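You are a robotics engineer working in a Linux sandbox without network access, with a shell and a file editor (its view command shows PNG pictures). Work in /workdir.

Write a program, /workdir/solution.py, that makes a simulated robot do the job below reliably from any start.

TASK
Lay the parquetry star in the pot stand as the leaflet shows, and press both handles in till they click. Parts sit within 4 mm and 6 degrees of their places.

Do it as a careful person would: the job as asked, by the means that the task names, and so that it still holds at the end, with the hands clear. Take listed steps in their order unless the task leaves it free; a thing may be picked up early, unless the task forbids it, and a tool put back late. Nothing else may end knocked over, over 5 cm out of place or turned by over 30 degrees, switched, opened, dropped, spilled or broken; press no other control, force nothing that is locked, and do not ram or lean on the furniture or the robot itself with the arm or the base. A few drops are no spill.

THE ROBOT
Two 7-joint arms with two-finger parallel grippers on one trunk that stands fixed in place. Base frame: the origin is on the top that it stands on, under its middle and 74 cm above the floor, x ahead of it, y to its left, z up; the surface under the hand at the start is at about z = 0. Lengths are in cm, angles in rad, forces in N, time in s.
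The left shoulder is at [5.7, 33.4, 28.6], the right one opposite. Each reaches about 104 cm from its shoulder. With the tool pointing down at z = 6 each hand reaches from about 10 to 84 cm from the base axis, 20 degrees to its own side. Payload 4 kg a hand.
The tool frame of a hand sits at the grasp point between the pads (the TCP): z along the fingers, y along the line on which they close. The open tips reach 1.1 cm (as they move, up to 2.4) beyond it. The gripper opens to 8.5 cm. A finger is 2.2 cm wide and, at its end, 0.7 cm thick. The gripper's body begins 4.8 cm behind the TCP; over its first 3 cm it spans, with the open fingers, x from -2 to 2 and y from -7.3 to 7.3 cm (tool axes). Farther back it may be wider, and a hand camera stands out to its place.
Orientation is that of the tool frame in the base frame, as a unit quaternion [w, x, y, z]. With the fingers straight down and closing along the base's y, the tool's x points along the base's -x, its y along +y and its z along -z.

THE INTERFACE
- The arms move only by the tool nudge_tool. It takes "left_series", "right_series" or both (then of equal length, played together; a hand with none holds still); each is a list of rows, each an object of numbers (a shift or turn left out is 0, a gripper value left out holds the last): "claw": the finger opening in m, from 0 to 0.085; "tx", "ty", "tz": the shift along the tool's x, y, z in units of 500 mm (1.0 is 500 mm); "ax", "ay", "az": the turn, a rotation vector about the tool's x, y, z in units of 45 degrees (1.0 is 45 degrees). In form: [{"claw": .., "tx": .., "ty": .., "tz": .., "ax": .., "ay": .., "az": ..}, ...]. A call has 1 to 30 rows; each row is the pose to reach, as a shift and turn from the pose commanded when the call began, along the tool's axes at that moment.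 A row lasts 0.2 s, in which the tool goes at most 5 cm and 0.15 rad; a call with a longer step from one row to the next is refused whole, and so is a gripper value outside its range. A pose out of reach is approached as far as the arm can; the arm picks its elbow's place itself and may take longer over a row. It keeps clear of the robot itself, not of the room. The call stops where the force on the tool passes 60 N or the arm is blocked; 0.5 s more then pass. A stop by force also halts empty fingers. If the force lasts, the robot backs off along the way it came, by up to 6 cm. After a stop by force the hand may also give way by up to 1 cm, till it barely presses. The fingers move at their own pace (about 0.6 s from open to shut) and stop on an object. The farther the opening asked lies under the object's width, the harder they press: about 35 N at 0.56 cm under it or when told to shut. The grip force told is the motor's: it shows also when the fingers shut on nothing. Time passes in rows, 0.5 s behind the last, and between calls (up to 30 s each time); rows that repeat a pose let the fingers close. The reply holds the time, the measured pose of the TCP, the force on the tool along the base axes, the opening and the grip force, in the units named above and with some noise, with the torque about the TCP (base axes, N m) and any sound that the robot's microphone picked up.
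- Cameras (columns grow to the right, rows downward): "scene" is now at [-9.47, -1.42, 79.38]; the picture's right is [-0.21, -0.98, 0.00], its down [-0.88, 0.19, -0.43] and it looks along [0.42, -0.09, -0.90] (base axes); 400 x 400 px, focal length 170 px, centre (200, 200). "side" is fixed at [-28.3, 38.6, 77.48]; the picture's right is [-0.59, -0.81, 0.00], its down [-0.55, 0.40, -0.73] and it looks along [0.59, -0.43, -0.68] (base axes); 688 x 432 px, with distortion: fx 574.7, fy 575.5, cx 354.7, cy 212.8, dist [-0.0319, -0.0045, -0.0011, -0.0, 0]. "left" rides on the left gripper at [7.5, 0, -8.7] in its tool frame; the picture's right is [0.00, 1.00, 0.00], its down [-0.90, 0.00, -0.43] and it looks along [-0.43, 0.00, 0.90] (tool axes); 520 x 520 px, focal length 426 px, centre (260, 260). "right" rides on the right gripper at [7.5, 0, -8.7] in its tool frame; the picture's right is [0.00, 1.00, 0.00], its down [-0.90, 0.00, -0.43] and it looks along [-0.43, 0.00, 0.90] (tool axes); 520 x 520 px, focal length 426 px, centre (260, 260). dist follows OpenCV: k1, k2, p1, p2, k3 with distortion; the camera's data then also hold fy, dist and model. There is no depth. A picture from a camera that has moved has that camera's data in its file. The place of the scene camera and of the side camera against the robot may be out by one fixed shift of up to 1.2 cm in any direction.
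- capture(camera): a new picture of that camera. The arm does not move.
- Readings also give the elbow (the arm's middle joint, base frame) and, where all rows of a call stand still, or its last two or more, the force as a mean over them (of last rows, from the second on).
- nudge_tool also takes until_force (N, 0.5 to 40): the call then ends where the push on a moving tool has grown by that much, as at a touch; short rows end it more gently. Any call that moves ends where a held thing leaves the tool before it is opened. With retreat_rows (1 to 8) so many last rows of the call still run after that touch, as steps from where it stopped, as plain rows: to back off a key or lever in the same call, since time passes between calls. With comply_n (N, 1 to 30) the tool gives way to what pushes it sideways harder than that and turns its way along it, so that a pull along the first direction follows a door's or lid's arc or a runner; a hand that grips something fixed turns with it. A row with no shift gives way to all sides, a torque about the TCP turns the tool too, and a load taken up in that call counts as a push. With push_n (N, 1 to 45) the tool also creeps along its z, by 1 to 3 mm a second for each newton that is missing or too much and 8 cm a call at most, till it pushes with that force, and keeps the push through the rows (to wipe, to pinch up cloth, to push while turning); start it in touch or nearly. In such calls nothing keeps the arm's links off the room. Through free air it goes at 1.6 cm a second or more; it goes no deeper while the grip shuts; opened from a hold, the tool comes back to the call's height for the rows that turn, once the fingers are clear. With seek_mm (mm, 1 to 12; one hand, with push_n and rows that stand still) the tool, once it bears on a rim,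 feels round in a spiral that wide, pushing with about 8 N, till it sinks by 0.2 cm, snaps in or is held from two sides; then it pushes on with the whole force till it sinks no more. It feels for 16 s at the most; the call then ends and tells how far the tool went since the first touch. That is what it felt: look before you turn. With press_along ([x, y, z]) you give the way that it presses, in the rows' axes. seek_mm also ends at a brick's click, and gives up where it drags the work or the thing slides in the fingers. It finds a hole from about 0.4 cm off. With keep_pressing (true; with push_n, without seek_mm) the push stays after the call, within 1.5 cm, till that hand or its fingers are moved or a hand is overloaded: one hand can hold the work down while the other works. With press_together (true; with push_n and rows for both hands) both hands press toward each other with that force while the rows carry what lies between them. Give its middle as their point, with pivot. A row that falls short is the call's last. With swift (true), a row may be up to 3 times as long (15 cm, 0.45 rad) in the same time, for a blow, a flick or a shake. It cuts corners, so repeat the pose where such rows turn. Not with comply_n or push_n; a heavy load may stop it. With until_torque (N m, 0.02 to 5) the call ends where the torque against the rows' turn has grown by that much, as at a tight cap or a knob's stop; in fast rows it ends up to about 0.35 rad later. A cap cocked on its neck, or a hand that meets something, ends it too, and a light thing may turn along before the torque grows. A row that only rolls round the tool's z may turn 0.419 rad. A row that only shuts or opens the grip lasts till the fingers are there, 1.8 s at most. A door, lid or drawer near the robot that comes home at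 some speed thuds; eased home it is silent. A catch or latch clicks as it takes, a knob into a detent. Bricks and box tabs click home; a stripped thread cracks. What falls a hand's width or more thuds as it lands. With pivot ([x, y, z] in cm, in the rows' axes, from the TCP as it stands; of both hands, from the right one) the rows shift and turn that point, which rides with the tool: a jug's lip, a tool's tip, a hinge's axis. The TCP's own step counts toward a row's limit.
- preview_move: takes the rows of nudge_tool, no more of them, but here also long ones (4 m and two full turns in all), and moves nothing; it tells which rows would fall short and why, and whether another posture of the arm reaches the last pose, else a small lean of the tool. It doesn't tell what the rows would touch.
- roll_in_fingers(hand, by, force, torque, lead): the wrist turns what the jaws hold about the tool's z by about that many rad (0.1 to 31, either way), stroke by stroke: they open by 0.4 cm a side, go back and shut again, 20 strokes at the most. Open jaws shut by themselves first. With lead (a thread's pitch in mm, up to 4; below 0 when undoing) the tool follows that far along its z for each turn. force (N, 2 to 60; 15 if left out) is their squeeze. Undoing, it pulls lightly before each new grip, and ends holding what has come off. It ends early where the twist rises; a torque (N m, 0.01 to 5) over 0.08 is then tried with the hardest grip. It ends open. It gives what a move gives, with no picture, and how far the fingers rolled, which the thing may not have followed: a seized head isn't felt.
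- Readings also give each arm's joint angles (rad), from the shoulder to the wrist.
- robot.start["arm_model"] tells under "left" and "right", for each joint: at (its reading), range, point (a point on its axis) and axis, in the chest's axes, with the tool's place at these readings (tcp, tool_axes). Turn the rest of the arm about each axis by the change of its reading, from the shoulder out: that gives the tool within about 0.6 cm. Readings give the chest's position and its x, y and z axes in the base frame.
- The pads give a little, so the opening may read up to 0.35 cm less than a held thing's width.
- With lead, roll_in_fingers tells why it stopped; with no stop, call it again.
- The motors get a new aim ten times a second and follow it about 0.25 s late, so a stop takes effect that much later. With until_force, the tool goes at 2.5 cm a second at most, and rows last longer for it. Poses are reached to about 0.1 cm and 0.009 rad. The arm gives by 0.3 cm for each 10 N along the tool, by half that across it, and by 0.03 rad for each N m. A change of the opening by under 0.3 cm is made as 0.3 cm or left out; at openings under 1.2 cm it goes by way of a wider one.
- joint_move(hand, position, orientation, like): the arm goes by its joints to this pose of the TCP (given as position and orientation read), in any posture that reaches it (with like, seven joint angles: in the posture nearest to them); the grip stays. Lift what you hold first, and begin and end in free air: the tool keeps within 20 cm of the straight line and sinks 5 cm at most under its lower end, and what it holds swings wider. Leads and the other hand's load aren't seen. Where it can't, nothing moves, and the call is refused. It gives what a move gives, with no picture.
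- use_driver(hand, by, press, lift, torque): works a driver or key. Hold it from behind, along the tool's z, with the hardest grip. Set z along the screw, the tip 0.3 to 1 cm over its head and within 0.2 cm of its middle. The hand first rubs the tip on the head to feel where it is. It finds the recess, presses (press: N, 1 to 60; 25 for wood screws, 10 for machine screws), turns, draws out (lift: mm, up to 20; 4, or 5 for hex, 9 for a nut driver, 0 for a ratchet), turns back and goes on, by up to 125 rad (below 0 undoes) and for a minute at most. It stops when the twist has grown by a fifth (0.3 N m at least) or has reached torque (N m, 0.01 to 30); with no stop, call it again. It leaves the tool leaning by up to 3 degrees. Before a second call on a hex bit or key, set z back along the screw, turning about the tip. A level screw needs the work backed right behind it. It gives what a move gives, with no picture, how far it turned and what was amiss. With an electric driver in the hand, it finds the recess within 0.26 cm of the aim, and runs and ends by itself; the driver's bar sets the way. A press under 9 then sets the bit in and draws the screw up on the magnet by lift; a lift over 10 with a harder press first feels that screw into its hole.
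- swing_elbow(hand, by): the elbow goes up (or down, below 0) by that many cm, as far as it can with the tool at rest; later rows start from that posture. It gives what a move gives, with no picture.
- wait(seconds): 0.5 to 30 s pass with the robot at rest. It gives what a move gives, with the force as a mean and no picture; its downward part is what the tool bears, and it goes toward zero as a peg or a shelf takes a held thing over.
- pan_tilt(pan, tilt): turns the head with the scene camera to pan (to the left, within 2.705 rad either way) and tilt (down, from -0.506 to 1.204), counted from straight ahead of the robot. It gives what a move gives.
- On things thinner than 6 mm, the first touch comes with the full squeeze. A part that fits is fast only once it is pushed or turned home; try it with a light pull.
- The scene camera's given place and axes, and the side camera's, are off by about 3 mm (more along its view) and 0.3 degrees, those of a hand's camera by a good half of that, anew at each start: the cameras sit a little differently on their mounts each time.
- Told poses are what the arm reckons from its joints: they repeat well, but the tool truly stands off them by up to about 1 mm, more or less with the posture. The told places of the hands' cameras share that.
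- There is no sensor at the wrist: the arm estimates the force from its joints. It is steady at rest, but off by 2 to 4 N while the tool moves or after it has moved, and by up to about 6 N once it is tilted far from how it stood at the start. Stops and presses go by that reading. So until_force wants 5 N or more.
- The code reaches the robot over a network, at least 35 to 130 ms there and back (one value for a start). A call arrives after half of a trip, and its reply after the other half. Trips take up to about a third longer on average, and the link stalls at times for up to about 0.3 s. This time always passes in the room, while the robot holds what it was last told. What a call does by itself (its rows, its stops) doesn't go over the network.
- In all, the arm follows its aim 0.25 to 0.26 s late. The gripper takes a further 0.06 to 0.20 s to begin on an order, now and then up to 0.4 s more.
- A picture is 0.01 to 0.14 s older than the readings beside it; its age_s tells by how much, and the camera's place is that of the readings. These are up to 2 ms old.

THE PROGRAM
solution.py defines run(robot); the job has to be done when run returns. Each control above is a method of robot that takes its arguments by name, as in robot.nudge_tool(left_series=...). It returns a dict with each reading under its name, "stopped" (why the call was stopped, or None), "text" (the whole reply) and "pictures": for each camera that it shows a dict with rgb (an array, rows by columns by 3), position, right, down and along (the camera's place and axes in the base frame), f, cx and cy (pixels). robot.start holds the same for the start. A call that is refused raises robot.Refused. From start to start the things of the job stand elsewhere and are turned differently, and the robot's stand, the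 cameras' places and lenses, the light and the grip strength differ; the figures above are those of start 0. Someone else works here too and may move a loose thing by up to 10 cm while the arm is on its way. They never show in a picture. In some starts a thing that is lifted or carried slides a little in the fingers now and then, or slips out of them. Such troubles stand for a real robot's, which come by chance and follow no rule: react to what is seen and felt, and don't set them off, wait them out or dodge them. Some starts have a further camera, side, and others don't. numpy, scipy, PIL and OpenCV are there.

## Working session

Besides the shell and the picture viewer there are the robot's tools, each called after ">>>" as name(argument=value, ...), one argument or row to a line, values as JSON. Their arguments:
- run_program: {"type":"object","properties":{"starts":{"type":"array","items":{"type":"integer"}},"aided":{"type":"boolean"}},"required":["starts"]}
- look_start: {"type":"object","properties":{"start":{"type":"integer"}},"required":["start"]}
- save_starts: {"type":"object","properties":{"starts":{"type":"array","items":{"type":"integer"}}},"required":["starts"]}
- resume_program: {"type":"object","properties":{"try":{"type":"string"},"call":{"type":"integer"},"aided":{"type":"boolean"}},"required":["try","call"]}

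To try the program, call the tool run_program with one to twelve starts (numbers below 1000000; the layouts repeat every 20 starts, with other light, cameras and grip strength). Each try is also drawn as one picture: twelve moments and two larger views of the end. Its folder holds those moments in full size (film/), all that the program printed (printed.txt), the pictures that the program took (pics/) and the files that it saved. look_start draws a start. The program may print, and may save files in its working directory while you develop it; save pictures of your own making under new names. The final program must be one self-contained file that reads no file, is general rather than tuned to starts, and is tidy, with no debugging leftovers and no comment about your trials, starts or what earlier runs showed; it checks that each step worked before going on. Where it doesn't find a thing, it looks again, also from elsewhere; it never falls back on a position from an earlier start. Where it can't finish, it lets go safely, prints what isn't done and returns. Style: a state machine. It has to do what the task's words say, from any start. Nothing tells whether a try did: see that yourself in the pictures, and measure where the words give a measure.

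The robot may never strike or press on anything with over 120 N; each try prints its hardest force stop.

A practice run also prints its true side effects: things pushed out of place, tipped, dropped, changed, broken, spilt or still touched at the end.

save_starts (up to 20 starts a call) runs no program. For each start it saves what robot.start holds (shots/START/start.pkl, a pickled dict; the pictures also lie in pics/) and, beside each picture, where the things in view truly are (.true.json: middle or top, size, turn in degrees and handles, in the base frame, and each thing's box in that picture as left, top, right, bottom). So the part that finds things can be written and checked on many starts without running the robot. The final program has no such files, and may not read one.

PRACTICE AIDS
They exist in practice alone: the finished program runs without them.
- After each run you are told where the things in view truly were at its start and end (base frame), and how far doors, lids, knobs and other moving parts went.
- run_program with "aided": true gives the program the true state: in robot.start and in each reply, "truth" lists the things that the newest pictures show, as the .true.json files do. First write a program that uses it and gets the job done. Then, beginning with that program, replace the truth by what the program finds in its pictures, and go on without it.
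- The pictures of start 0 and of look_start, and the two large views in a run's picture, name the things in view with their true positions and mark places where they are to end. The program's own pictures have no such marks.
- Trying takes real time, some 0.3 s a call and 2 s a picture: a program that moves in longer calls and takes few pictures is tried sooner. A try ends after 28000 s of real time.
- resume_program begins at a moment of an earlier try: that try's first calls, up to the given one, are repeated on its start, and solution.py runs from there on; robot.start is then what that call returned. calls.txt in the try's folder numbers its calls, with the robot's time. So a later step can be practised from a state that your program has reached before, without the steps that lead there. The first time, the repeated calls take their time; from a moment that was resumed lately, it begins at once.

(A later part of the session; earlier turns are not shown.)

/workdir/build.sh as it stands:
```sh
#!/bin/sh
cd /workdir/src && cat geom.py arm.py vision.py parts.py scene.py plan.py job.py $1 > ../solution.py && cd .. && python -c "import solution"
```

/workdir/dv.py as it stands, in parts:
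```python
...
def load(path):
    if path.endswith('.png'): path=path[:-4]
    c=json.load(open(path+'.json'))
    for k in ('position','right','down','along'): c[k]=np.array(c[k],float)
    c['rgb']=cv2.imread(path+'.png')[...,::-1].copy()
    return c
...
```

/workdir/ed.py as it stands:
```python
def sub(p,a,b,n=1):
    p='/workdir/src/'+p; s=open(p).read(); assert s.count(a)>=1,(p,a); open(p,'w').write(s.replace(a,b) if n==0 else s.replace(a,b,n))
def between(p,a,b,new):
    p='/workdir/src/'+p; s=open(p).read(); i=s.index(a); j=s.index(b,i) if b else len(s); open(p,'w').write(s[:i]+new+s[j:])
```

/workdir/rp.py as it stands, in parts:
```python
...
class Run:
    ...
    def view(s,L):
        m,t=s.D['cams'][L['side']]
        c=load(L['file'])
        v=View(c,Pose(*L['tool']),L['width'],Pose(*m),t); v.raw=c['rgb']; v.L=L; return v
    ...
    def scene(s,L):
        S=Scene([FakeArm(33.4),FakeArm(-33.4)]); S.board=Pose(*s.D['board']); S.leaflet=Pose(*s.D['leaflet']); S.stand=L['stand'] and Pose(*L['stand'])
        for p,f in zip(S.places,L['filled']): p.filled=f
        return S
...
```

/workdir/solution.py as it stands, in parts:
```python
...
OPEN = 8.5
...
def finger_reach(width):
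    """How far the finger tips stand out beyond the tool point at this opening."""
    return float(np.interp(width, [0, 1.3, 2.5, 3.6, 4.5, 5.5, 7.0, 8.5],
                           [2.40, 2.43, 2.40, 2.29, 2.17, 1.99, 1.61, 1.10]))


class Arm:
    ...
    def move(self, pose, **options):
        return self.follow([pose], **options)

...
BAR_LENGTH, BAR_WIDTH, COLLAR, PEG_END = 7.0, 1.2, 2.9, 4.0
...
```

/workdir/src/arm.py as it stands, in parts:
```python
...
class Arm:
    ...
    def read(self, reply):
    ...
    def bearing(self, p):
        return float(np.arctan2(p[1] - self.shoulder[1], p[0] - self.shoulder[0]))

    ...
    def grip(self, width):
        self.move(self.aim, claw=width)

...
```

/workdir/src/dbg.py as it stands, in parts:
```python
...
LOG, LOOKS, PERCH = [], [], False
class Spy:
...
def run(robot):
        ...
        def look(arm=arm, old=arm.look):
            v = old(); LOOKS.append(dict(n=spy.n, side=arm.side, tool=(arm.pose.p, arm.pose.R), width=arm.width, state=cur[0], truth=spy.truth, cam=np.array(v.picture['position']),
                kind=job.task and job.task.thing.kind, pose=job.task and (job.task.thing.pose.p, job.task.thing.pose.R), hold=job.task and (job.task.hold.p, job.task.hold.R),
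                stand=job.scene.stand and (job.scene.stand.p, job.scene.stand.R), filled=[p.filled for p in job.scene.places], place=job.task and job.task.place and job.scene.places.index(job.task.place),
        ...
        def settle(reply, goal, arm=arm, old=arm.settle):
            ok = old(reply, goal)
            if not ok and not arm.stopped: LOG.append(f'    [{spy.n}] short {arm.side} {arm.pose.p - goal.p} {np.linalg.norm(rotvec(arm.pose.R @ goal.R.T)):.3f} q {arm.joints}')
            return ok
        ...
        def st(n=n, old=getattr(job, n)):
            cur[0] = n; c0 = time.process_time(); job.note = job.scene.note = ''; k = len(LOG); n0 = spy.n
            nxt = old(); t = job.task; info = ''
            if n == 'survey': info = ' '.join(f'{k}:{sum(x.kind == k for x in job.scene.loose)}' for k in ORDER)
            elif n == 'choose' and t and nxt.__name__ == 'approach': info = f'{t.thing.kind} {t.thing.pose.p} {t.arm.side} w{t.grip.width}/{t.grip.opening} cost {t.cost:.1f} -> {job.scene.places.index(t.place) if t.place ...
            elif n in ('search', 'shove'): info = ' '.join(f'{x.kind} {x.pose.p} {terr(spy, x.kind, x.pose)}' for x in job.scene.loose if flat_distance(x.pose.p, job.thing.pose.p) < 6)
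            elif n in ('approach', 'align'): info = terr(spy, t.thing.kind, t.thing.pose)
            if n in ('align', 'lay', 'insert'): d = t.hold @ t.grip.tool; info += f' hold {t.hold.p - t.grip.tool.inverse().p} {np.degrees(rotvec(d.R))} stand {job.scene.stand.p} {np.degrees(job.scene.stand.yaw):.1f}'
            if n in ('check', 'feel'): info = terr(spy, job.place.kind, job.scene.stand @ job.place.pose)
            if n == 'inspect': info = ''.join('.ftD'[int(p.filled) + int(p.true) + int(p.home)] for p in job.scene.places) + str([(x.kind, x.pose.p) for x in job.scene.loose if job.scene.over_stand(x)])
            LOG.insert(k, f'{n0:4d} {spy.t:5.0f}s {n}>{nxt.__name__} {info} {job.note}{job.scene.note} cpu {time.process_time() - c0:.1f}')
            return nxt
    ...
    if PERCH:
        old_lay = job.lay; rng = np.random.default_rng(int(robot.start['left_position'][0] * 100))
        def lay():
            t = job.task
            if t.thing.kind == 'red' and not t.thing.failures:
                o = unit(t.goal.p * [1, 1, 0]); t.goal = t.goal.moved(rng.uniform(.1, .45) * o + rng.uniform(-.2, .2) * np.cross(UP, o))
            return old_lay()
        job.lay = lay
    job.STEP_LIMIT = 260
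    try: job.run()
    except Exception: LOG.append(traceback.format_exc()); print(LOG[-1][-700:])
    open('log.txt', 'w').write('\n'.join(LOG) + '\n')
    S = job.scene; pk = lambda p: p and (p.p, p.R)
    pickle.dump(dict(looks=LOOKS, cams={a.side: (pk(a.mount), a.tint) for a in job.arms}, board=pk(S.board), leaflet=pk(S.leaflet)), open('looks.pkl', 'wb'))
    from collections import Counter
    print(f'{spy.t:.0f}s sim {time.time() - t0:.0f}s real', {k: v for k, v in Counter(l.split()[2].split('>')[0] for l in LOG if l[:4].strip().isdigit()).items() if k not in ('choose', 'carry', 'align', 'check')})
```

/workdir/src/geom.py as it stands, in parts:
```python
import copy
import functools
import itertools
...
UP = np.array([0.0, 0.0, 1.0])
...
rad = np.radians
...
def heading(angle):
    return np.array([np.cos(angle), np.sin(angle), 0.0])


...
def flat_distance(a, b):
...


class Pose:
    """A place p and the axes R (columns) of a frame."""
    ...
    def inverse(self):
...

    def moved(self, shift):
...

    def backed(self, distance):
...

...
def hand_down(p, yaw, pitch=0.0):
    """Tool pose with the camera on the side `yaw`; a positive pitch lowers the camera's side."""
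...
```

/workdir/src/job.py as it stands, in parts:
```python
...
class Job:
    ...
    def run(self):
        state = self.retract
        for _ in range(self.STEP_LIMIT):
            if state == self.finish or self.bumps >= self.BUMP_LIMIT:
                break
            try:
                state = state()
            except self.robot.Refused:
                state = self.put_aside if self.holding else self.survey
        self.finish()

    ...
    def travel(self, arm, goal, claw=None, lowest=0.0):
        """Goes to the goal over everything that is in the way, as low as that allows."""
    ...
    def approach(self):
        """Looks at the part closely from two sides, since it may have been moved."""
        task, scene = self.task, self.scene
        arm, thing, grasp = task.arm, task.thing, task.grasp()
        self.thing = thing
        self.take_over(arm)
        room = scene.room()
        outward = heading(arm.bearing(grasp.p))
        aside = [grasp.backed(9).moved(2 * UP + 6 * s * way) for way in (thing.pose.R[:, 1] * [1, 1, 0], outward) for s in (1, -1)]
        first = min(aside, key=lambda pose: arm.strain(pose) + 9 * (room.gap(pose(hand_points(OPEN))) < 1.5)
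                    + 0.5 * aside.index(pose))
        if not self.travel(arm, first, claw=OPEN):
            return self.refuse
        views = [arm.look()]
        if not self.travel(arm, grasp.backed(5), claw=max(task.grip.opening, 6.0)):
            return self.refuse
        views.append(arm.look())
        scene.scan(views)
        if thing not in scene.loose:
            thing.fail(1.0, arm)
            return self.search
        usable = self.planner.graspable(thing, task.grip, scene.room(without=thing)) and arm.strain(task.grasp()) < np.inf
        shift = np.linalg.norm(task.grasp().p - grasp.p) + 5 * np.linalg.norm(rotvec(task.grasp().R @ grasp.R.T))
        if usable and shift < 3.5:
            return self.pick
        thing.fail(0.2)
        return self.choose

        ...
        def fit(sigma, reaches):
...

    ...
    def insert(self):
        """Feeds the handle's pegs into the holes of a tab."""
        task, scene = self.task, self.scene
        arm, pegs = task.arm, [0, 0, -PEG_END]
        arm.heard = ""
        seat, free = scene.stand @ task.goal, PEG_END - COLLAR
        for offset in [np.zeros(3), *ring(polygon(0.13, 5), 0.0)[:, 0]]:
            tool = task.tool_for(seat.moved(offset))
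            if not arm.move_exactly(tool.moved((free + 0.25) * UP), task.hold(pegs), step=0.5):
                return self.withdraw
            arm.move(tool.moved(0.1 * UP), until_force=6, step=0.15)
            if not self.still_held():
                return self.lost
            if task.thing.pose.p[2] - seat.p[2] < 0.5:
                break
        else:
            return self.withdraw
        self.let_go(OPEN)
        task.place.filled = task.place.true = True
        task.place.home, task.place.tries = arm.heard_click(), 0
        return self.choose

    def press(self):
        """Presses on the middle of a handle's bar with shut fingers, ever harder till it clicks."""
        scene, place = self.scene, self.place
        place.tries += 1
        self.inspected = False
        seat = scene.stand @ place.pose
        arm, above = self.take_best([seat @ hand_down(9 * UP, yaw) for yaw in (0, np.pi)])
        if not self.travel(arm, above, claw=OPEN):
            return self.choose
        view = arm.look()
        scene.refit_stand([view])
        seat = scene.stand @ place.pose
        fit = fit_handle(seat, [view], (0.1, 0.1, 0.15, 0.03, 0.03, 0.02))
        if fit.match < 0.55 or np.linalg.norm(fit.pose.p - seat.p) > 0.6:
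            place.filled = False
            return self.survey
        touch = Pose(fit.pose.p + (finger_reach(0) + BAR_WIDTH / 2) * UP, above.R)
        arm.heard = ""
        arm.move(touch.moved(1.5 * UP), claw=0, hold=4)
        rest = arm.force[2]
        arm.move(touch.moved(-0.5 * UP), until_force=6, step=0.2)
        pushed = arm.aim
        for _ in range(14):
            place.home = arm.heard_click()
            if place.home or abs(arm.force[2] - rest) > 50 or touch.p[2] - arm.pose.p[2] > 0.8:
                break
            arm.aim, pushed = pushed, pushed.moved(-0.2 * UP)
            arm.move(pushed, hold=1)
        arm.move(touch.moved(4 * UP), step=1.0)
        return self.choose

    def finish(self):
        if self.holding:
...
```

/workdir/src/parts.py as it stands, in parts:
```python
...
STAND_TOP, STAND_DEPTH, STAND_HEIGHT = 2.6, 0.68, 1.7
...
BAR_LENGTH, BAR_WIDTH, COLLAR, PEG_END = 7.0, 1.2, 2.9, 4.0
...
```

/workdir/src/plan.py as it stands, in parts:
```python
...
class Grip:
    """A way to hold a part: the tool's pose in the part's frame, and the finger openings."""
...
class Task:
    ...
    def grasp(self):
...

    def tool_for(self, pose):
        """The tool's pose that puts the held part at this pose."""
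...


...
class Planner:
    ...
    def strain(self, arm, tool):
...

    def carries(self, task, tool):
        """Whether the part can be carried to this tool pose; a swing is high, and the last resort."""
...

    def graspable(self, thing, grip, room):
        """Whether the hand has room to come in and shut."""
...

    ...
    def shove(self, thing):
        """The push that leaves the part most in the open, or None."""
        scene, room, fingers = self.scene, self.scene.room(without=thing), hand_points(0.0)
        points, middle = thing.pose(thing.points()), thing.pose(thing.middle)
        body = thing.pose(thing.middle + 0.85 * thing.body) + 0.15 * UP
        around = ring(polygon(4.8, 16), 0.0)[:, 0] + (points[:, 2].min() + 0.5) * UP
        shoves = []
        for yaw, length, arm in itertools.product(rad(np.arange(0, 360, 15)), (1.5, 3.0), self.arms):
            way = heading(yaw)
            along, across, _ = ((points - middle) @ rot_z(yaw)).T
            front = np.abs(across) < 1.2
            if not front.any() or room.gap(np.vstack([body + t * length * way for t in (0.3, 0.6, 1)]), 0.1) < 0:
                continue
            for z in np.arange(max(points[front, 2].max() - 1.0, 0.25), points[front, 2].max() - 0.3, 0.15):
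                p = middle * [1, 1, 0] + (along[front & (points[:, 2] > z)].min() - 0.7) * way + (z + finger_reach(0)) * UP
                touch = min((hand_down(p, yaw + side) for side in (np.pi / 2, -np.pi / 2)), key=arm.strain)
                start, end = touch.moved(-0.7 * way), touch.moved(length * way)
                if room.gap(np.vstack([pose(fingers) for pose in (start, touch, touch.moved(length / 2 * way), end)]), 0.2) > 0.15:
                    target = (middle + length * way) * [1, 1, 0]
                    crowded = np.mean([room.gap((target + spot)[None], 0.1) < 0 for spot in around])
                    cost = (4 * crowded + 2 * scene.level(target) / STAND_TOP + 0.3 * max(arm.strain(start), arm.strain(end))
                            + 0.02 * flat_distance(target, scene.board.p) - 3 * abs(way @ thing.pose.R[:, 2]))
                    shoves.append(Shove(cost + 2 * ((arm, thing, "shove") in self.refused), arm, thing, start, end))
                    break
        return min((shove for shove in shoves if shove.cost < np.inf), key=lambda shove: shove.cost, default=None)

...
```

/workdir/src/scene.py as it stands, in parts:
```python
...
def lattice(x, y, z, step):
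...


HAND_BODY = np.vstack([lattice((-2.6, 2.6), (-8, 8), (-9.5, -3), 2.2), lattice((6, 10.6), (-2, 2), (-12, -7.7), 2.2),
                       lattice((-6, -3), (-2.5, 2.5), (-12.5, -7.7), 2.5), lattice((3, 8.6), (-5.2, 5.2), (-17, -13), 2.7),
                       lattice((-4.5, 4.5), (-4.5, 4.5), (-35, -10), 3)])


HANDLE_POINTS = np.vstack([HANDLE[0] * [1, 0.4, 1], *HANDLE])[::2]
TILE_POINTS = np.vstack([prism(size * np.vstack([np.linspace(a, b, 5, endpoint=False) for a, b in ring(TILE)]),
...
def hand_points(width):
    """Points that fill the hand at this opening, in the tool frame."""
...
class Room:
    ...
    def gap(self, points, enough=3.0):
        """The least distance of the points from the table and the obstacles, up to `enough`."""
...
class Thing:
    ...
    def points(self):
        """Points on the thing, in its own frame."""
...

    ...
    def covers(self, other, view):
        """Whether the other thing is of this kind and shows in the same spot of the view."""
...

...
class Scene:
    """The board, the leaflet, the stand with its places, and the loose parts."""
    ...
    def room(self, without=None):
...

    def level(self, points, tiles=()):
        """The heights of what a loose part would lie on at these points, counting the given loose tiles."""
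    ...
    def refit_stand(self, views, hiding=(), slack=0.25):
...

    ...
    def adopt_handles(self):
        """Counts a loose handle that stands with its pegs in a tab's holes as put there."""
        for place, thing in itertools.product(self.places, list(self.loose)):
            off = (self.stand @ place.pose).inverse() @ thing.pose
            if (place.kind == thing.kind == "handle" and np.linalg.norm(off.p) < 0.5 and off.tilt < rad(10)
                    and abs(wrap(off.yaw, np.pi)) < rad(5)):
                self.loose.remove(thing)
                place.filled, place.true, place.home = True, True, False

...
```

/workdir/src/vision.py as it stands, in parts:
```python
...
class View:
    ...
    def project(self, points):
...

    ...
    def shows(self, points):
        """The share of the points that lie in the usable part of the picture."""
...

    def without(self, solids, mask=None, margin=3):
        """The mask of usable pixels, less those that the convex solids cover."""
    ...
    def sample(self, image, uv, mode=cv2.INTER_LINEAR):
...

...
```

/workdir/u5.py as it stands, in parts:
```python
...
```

```bash
cd /workdir && cat > t17.py <<'EOF'
from u5 import *
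out=[]
for d in sorted(glob.glob('runs/016*')+glob.glob('runs/018*')+glob.glob('runs/019*'),key=lambda d:d[-3:])[:20]:
    R=Run(os.path.basename(d)); V=[R.view(L) for L in R.looks[:8]]; lf=Pose(*R.D['leaflet'])
    u,w=np.meshgrid(np.linspace(21,-21,300),np.linspace(.42,0,100)); P=lf(np.dstack([19.3*w,u,26.5*w]))
    v=max(V,key=lambda v:v.shows(P[::10,::10].reshape(-1,3))); out.append(v.sample(v.rgb,v.project(P)).clip(0,255).astype(np.uint8)[...,::-1])
cv2.imwrite('v/a.png',np.vstack([np.hstack(out[i:i+4]) for i in range(0,20,4)]))
EOF
python t17.py; ls shots/3 shots/3/pics; python - <<'EOF'
import json,glob
print(open(glob.glob('/workdir/shots/3/pics/*scene*.true.json')[0]).read()[-900:])
EOF
```

```text
shots/3:
pics
start.pkl

shots/3/pics:
000_left.json
000_left.png
000_left.true.json
000_right.json
000_right.png
000_right.true.json
000_scene.json
000_scene.png
000_scene.true.json
000_side.json
000_side.png
000_side.true.json
, 1.3], "yaw": -153.0, "tilt": 0, "foot_top_z": [0.9, 2.2], "box": [213, 180, 220, 189]}, {"name": "red diamond", "centre": [32.0, -29.3, 1.6], "size": [6.7, 4.1, 1.3], "yaw": 24.0, "tilt": 0, "foot_top_z": [0.9, 2.2], "box": [230, 191, 238, 200]}, {"name": "bar handle", "centre": [40.9, 29.2, 1.5], "size": [1.3, 7.0, 4.6], "yaw": -129.0, "tilt": 91, "foot_top_z": [0.8, 2.2], "box": [127, 192, 140, 203]}, {"name": "bar handle", "centre": [30.6, -45.2, 0.6], "size": [1.3, 7.0, 4.6], "yaw": 169.0, "tilt": 91, "foot_top_z": [-0.1, 1.3], "box": [254, 191, 266, 198]}, {"name": "parquetry leaflet", "centre": [59.4, -12.7, 13.3], "size": [42.0, 19.3, 26.5], "yaw": -90.0, "tilt": 0, "foot_top_z": [0.0, 26.5], "box": [157, 121, 234, 182]}, {"name": "pot stand", "centre": [32.0, -5.0, 1.8], "size": [22.3, 19.6, 1.7], "yaw": -90.0, "tilt": 0, "foot_top_z":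 [0.9, 2.6], "box": [173, 187, 213, 218]}]}
```

View /workdir/v/a.png

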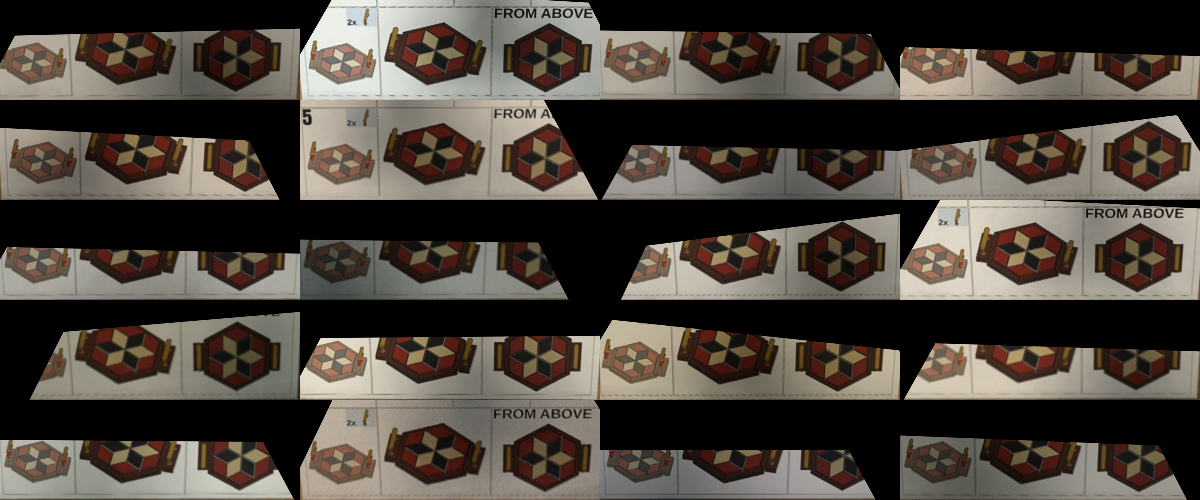

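```bash
cd /workdir && cat > t17.py <<'EOF'
from u5 import *
best=[]
for d in sorted(glob.glob('runs/01[4689]*')):
    R=Run(os.path.basename(d)); lf=Pose(*R.D['leaflet'])
    u,w=np.meshgrid(np.linspace(21,-21,20),np.linspace(1,.4,10)); P=lf(np.dstack([19.3*w,u,26.5*w])).reshape(-1,3)
    for L in R.looks:
        T=Pose(*L['tool']); c=T([7.5,0,-8.7]); ax=T.R@np.array([[0,1,0],[-.9,0,-.43],[-.43,0,.9]]).T; q=(P-c)@ax
        best.append(((np.abs(q[:,:2]/q[:,2:]).max(1)<.6)@(q[:,2]>0).astype(float),d,L['n']))
print(sorted(best)[-3:])
EOF
python t17.py; ls runs/00[2-6]*/pics | head -40; ls v | head -30
```

```text
runs/002_start16/pics:
000_left.json
000_left.png
000_right.json
000_right.png
000_scene.json
000_scene.png
000_side.json
000_side.png

runs/003_start0/pics:
000_left.json
000_left.png
000_right.json
000_right.png
000_scene.json
000_scene.png
000_side.json
000_side.png
002_right.json
002_right.png
004_right.json
004_right.png
007_right.json
007_right.png
009_right.json
009_right.png
013_right.json
013_right.png
015_right.json
015_right.png
022_right.json
022_right.png
029_right.json
029_right.png
036_right.json
036_right.png
043_right.json
043_right.png
050_right.json
a.png
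side0.png
side1.png
side2.png
side3.png
tones.pklTraceback (most recent call last):
  File "/workdir/t17.py", line 4, in <module>
    R=Run(os.path.basename(d)); lf=Pose(*R.D['leaflet'])
                                   ~~~~^^^^^^^^^^^^^^^^^
TypeError: lib.Pose() argument after * must be an iterable, not NoneType
```

```bash
cd /workdir && cat > t17.py <<'EOF'
from u5 import *
import json
out=[]
for s in range(20):
    for f in glob.glob(f'shots/{s}/pics/000_side.png'):
        T=json.load(open(f[:-4]+'.true.json')); T=T['things'] if isinstance(T,dict) else T
        for t in T:
            if 'leaf' in t['name']:
                b=t['box']; im=cv2.imread(f)[max(0,b[1]):b[3],max(0,b[0]):b[2]]; out.append((im.shape[0]*im.shape[1],s,im))
out.sort(key=lambda x:-x[0]); print([(o[0],o[1]) for o in out])
cv2.imwrite('v/a.png',np.hstack([cv2.resize(o[2],(700,620),interpolation=cv2.INTER_CUBIC) for o in out[:2]]))
EOF
python t17.py; ls pics | head -30
```

```text
[(57981, 14), (57348, 5), (55154, 11), (54520, 12), (54000, 19), (53805, 15), (52900, 4), (50880, 2), (49464, 0), (49268, 3), (46452, 13), (32956, 1), (32200, 17), (27993, 18), (20687, 6), (18669, 10), (15744, 8), (15392, 7)]
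```

View /workdir/v/a.png

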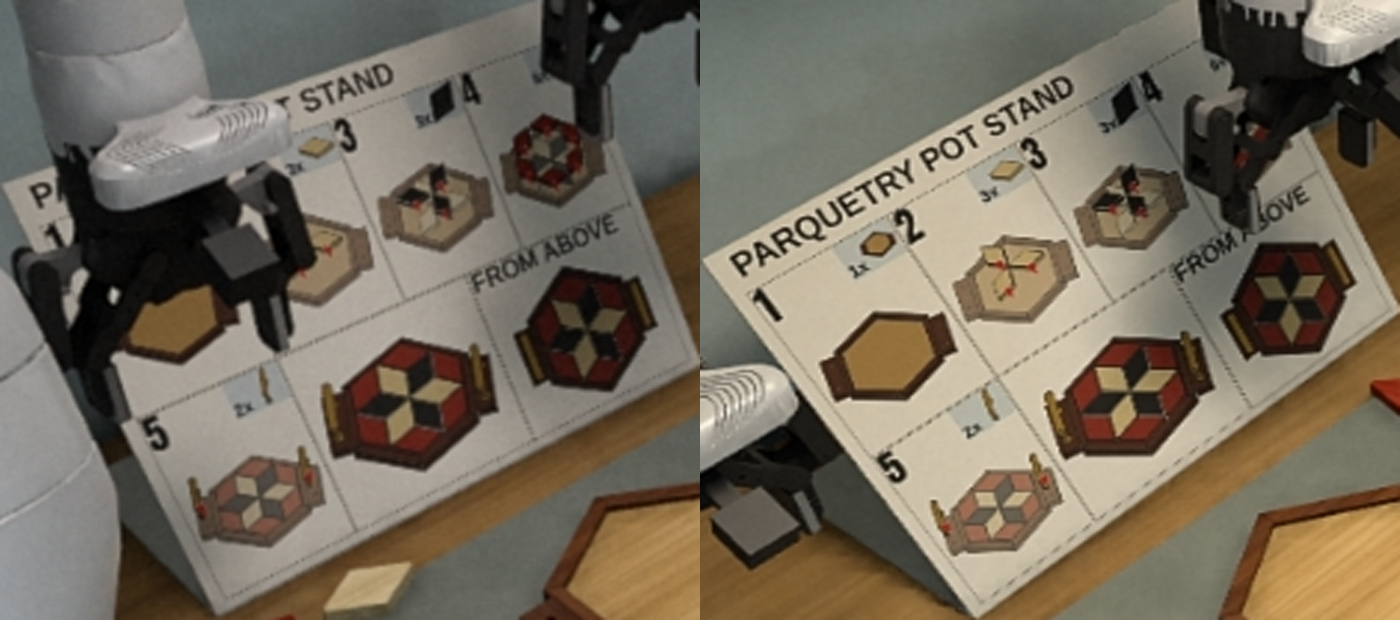

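```bash
cd /workdir && cat > e1.py <<'EOF'
from ed import *
import re
for f in ('job.py','scene.py'):
    p='/workdir/src/'+f; s=open(p).read()
    s=''.join(l for l in s.splitlines(True) if not re.match(r'\s*(self\.note|self\.terms|thing\.terms) = ',l)); open(p,'w').write(s)
between('job.py','''        if fit.match < 0.55 or np.linalg.norm(fit.pose.p - seat.p) > 0.6:''','''        arm.heard = ""
        arm.move(touch.moved(1.5''','''        seen = fit.match > 0.55 and np.linalg.norm(fit.pose.p - seat.p) < 0.6
        if not (seen or place.seen):
            place.filled = False
            return self.inspect
        touch = Pose((fit.pose if seen else place.seen).p + (finger_reach(0) + BAR_WIDTH / 2) * UP, above.R)
''')
sub('job.py','''        if not self.travel(arm, above, claw=OPEN):
            return self.choose
        view = arm.look()
        scene.refit_stand([view])
        seat = scene.stand @ place.pose
''','''        if not self.travel(arm, above, claw=OPEN):
            return self.choose
        view = arm.look()
        scene.refit_stand([view], slack=0.1)
        seat = scene.stand @ place.pose
''')
sub('job.py','''        arm.move(touch.moved(4 * UP), step=1.0)
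        return self.choose
''','''        arm.move(touch.moved(4 * UP), step=1.0)
        place.seen = None
        return self.choose
''')
sub('scene.py','place.filled, place.true, place.home = True, True, False','place.filled, place.true, place.home, place.seen = True, True, False, thing.pose')
sub('job.py','''            except self.robot.Refused:
                state = self.put_aside''','''            except (self.robot.Refused, ValueError, cv2.error):
                state = self.put_aside''')
sub('geom.py','import copy\n','''"""Lays the parquetry star in the pot stand and presses both handles in.

The hand cameras survey the table, and models of the parts are fitted to the edges in their pictures. In the
leaflet's order (cream, black, red, handles) each part is looked at closely, taken, measured in the fingers
and brought to its place. Each tile is then checked by sight and by touch, and each handle by its click.
A part that has been moved or has slipped is looked for again. The states are the methods of `Job`.
"""

import copy
''')
# debug hooks
sub('dbg.py',"job.note = job.scene.note = ''; ","")
sub('dbg.py',"{info} {job.note}{job.scene.note} cpu","{info} cpu")
sub('dbg.py',"            nxt = old(); t = job.task; info = ''","""            try: nxt = old()
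            except Exception as e:
                if not isinstance(e, spy.Refused): LOG.append(traceback.format_exc()); print('EXC', LOG[-1][-300:])
                raise
            t = job.task; info = ''""")
sub('dbg.py',"            if n == 'inspect': info","""            if n == 'check' and job.place.seen: o = (job.scene.stand @ job.place.pose).inverse() @ job.place.seen; info += f' off {o.p} {np.degrees(o.yaw):.1f}'
            if n == 'inspect': info""")
sub('dbg.py',"""q3 {t.arm.joints[2]:.2f}'""","""{"SWING" * t.swings}'""")
sub('dbg.py',"if not ok and not arm.stopped:","if not ok and not arm.stopped and cur[0] != 'press':")
sub('dbg.py',"    job.STEP_LIMIT = 260\n","""    old_rate = Scene.rate
    job.STEP_LIMIT = 260
""")
EOF
python e1.py && ./build.sh && awk 'length>120{print FILENAME":"FNR": "length}' src/{geom,arm,vision,parts,scene,plan,job}.py; python - <<'EOF'
import re
s=open('/workdir/solution.py').read()
for n in set(re.findall(r'def (\w+)',s))|set(re.findall(r'\b([A-Z][A-Z_]{2,})\b',s))|set(re.findall(r'self\.(\w+)',s)):
    if len(re.findall(r'\b'+n+r'\b',s))<2: print('unused',n)
EOF
grep -n "" src/{geom,arm,vision,parts,scene,plan,job}.py | awk -F: '{l=$0; sub(/^[^:]*:[^:]*:/,"",l); if (length(l)>120) print $0}' | cut -c1-175
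```

```text
src/scene.py:15: 123
src/scene.py:99: 122
src/scene.py:226: 127
src/scene.py:233: 124
src/scene.py:324: 124
src/plan.py:37: 124
src/plan.py:156: 122
src/plan.py:203: 123
src/plan.py:206: 131
src/plan.py:209: 125
src/job.py:176: 131
src/job.py:189: 122
src/job.py:369: 129
unused __call__
unused INTER_NEAREST
unused INTER_LINEAR
unused LINE_AA
unused __matmul__
unused BORDER_CONSTANT
src/scene.py:15:                       lattice((-6, -3), (-2.5, 2.5), (-12.5, -7.7), 2.5), lattice((3, 8.6), (-5.2, 5.2), (-17, -13), 2.7),
src/scene.py:99:        leans = [tilt * heading(axis) for tilt in rad([18, 36, 60]) for axis in rad([0, 30, 90, 150, 180, 210, 270, 330])]
src/scene.py:226:        inside = cv2.pointPolygonTest(cv2.convexHull(contacts.astype(np.float32)), thing.pose(thing.middle)[:2].tolist(), True)
src/scene.py:233:        overlap = np.mean([view.overlap(thing.solids(), patches[view][thing.kind], view.without(beside)) for view in views])
src/scene.py:324:            if (score > (0.3 if thing.is_handle else 0.48) and not any(other.covers(thing, view) for other in known + parts)
src/plan.py:37:            grips.append(Grip(Pose(-R @ [offset, 0, finger_reach(BAR_LENGTH) - 0.25], R), BAR_LENGTH, 8.2, 1.6, fits=False))
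src/plan.py:156:            if cost < 1.5 and room.gap(tool(hand_points(task.grip.width + 0.8)), 0.1) > 0.05 and self.carries(task, tool):
src/plan.py:203:                p = middle * [1, 1, 0] + (along[front & (points[:, 2] > z)].min() - 0.7) * way + (z + finger_reach(0)) * UP
src/plan.py:206:                if room.gap(np.vstack([pose(fingers) for pose in (start, touch, touch.moved(length / 2 * way), end)]), 0.2) > 0.15:
src/plan.py:209:                    cost = (4 * crowded + 2 * scene.level(target) / STAND_TOP + 0.3 * max(arm.strain(start), arm.strain(end))
src/job.py:176:        aside = [grasp.backed(9).moved(2 * UP + 6 * s * way) for way in (thing.pose.R[:, 1] * [1, 1, 0], outward) for s in (1, -1)]
src/job.py:189:        usable = self.planner.graspable(thing, task.grip, scene.room(without=thing)) and arm.strain(task.grasp()) < np.inf
src/job.py:369:        drop = next((z for z in np.arange(0.08, 1.1, 0.02) if room.gap(task.tool_for(goal.moved(z * UP))(fingers)) > 0.14), None)
```

```bash
cd /workdir && cat > e1.py <<'EOF'
from ed import *
between('scene.py','HAND_BODY = ','HANDLE_POINTS = ','''HAND_BODY = np.vstack([lattice((-2.6, 2.6), (-8, 8), (-9.5, -3), 2.2),
                       lattice((6, 10.6), (-2, 2), (-12, -7.7), 2.2),
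                       lattice((-6, -3), (-2.5, 2.5), (-12.5, -7.7), 2.5),
                       lattice((3, 8.6), (-5.2, 5.2), (-17, -13), 2.7),
                       lattice((-4.5, 4.5), (-4.5, 4.5), (-35, -10), 3)])
''')
sub('scene.py','''for tilt in rad([18, 36, 60]) for axis in''','''for tilt in rad([18, 36, 60])
                 for axis in''')
sub('scene.py','''        inside = cv2.pointPolygonTest(cv2.convexHull(contacts.astype(np.float32)), thing.pose(thing.middle)[:2].tolist(), True)
''','''        footing = cv2.convexHull(contacts.astype(np.float32))
        inside = cv2.pointPolygonTest(footing, thing.pose(thing.middle)[:2].tolist(), True)
''')
sub('scene.py','''view.without(beside)) for view in views])''','''view.without(beside))
                           for view in views])''')
sub('scene.py','''            if (score > (0.3 if thing.is_handle else 0.48) and not any(other.covers(thing, view) for other in known + parts)
''','''            if (score > (0.3 if thing.is_handle else 0.48)
                    and not any(other.covers(thing, view) for other in known + parts)
''')
sub('plan.py','''            grips.append(Grip(Pose(-R @ [offset, 0, finger_reach(BAR_LENGTH) - 0.25], R), BAR_LENGTH, 8.2, 1.6, fits=False))
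''','''            tool = Pose(-R @ [offset, 0, finger_reach(BAR_LENGTH) - 0.25], R)
            grips.append(Grip(tool, BAR_LENGTH, 8.2, 1.6, fits=False))
''')
sub('plan.py','''            if cost < 1.5 and room.gap(tool(hand_points(task.grip.width + 0.8)), 0.1) > 0.05 and self.carries(task, tool):
''','''            if (cost < 1.5 and room.gap(tool(hand_points(task.grip.width + 0.8)), 0.1) > 0.05
                    and self.carries(task, tool)):
''')
between('plan.py','''                p = middle * [1, 1, 0] + (along''','''                    shoves.append(''','''                behind = along[front & (points[:, 2] > z)].min() - 0.7
                p = middle * [1, 1, 0] + behind * way + (z + finger_reach(0)) * UP
                touch = min((hand_down(p, yaw + side) for side in (np.pi / 2, -np.pi / 2)), key=arm.strain)
                start, end = touch.moved(-0.7 * way), touch.moved(length * way)
                stroke = np.vstack([pose(fingers) for pose in (start, touch, touch.moved(length / 2 * way), end)])
                if room.gap(stroke, 0.2) > 0.15:
                    target = (middle + length * way) * [1, 1, 0]
                    crowded = np.mean([room.gap((target + spot)[None], 0.1) < 0 for spot in around])
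                    cost = (4 * crowded + 2 * scene.level(target) / STAND_TOP - 3 * abs(way @ thing.pose.R[:, 2])
                            + 0.3 * max(arm.strain(start), arm.strain(end))
                            + 0.02 * flat_distance(target, scene.board.p))
''')
sub('job.py','''        outward = heading(arm.bearing(grasp.p))
        aside = [grasp.backed(9).moved(2 * UP + 6 * s * way) for way in (thing.pose.R[:, 1] * [1, 1, 0], outward) for s in (1, -1)]
''','''        ways = thing.pose.R[:, 1] * [1, 1, 0], heading(arm.bearing(grasp.p))
        aside = [grasp.backed(9).moved(2 * UP + 6 * s * way) for way in ways for s in (1, -1)]
''')
sub('job.py','''        usable = self.planner.graspable(thing, task.grip, scene.room(without=thing)) and arm.strain(task.grasp()) < np.inf
''','''        usable = (self.planner.graspable(thing, task.grip, scene.room(without=thing))
                  and arm.strain(task.grasp()) < np.inf)
''')
sub('job.py','''        drop = next((z for z in np.arange(0.08, 1.1, 0.02) if room.gap(task.tool_for(goal.moved(z * UP))(fingers)) > 0.14), None)
''','''        drop = next((z for z in np.arange(0.08, 1.1, 0.02)
                     if room.gap(task.tool_for(goal.moved(z * UP))(fingers)) > 0.14), None)
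''')
sub('dbg.py',"    old_rate = Scene.rate\n","")
EOF
python e1.py && ./build.sh dbg.py && cat > ev.py <<'EOF'
"""Reads pasted 'truly, at the end' facts from a run folder, if there; else from looks."""
import glob,sys
print(glob.glob(sys.argv[1]+'/*')[:12])
EOF
python ev.py runs/019_start215; cat runs/019_start215/printed.txt | head -5
```

```text
['runs/019_start215/log.txt', 'runs/019_start215/film', 'runs/019_start215/calls.txt', 'runs/019_start215/solution.py', 'runs/019_start215/printed.txt', 'runs/019_start215/pics', 'runs/019_start215/looks.pkl', 'runs/019_start215/film.png']
The star is laid and both handles have clicked.
940s sim 910s real {'retract': 1, 'survey': 1, 'approach': 19, 'pick': 19, 'lay': 12, 'feel': 12, 'lost': 3, 'search': 4, 'inspect': 3, 'insert': 2, 'press': 2, 'put_aside': 1}
```

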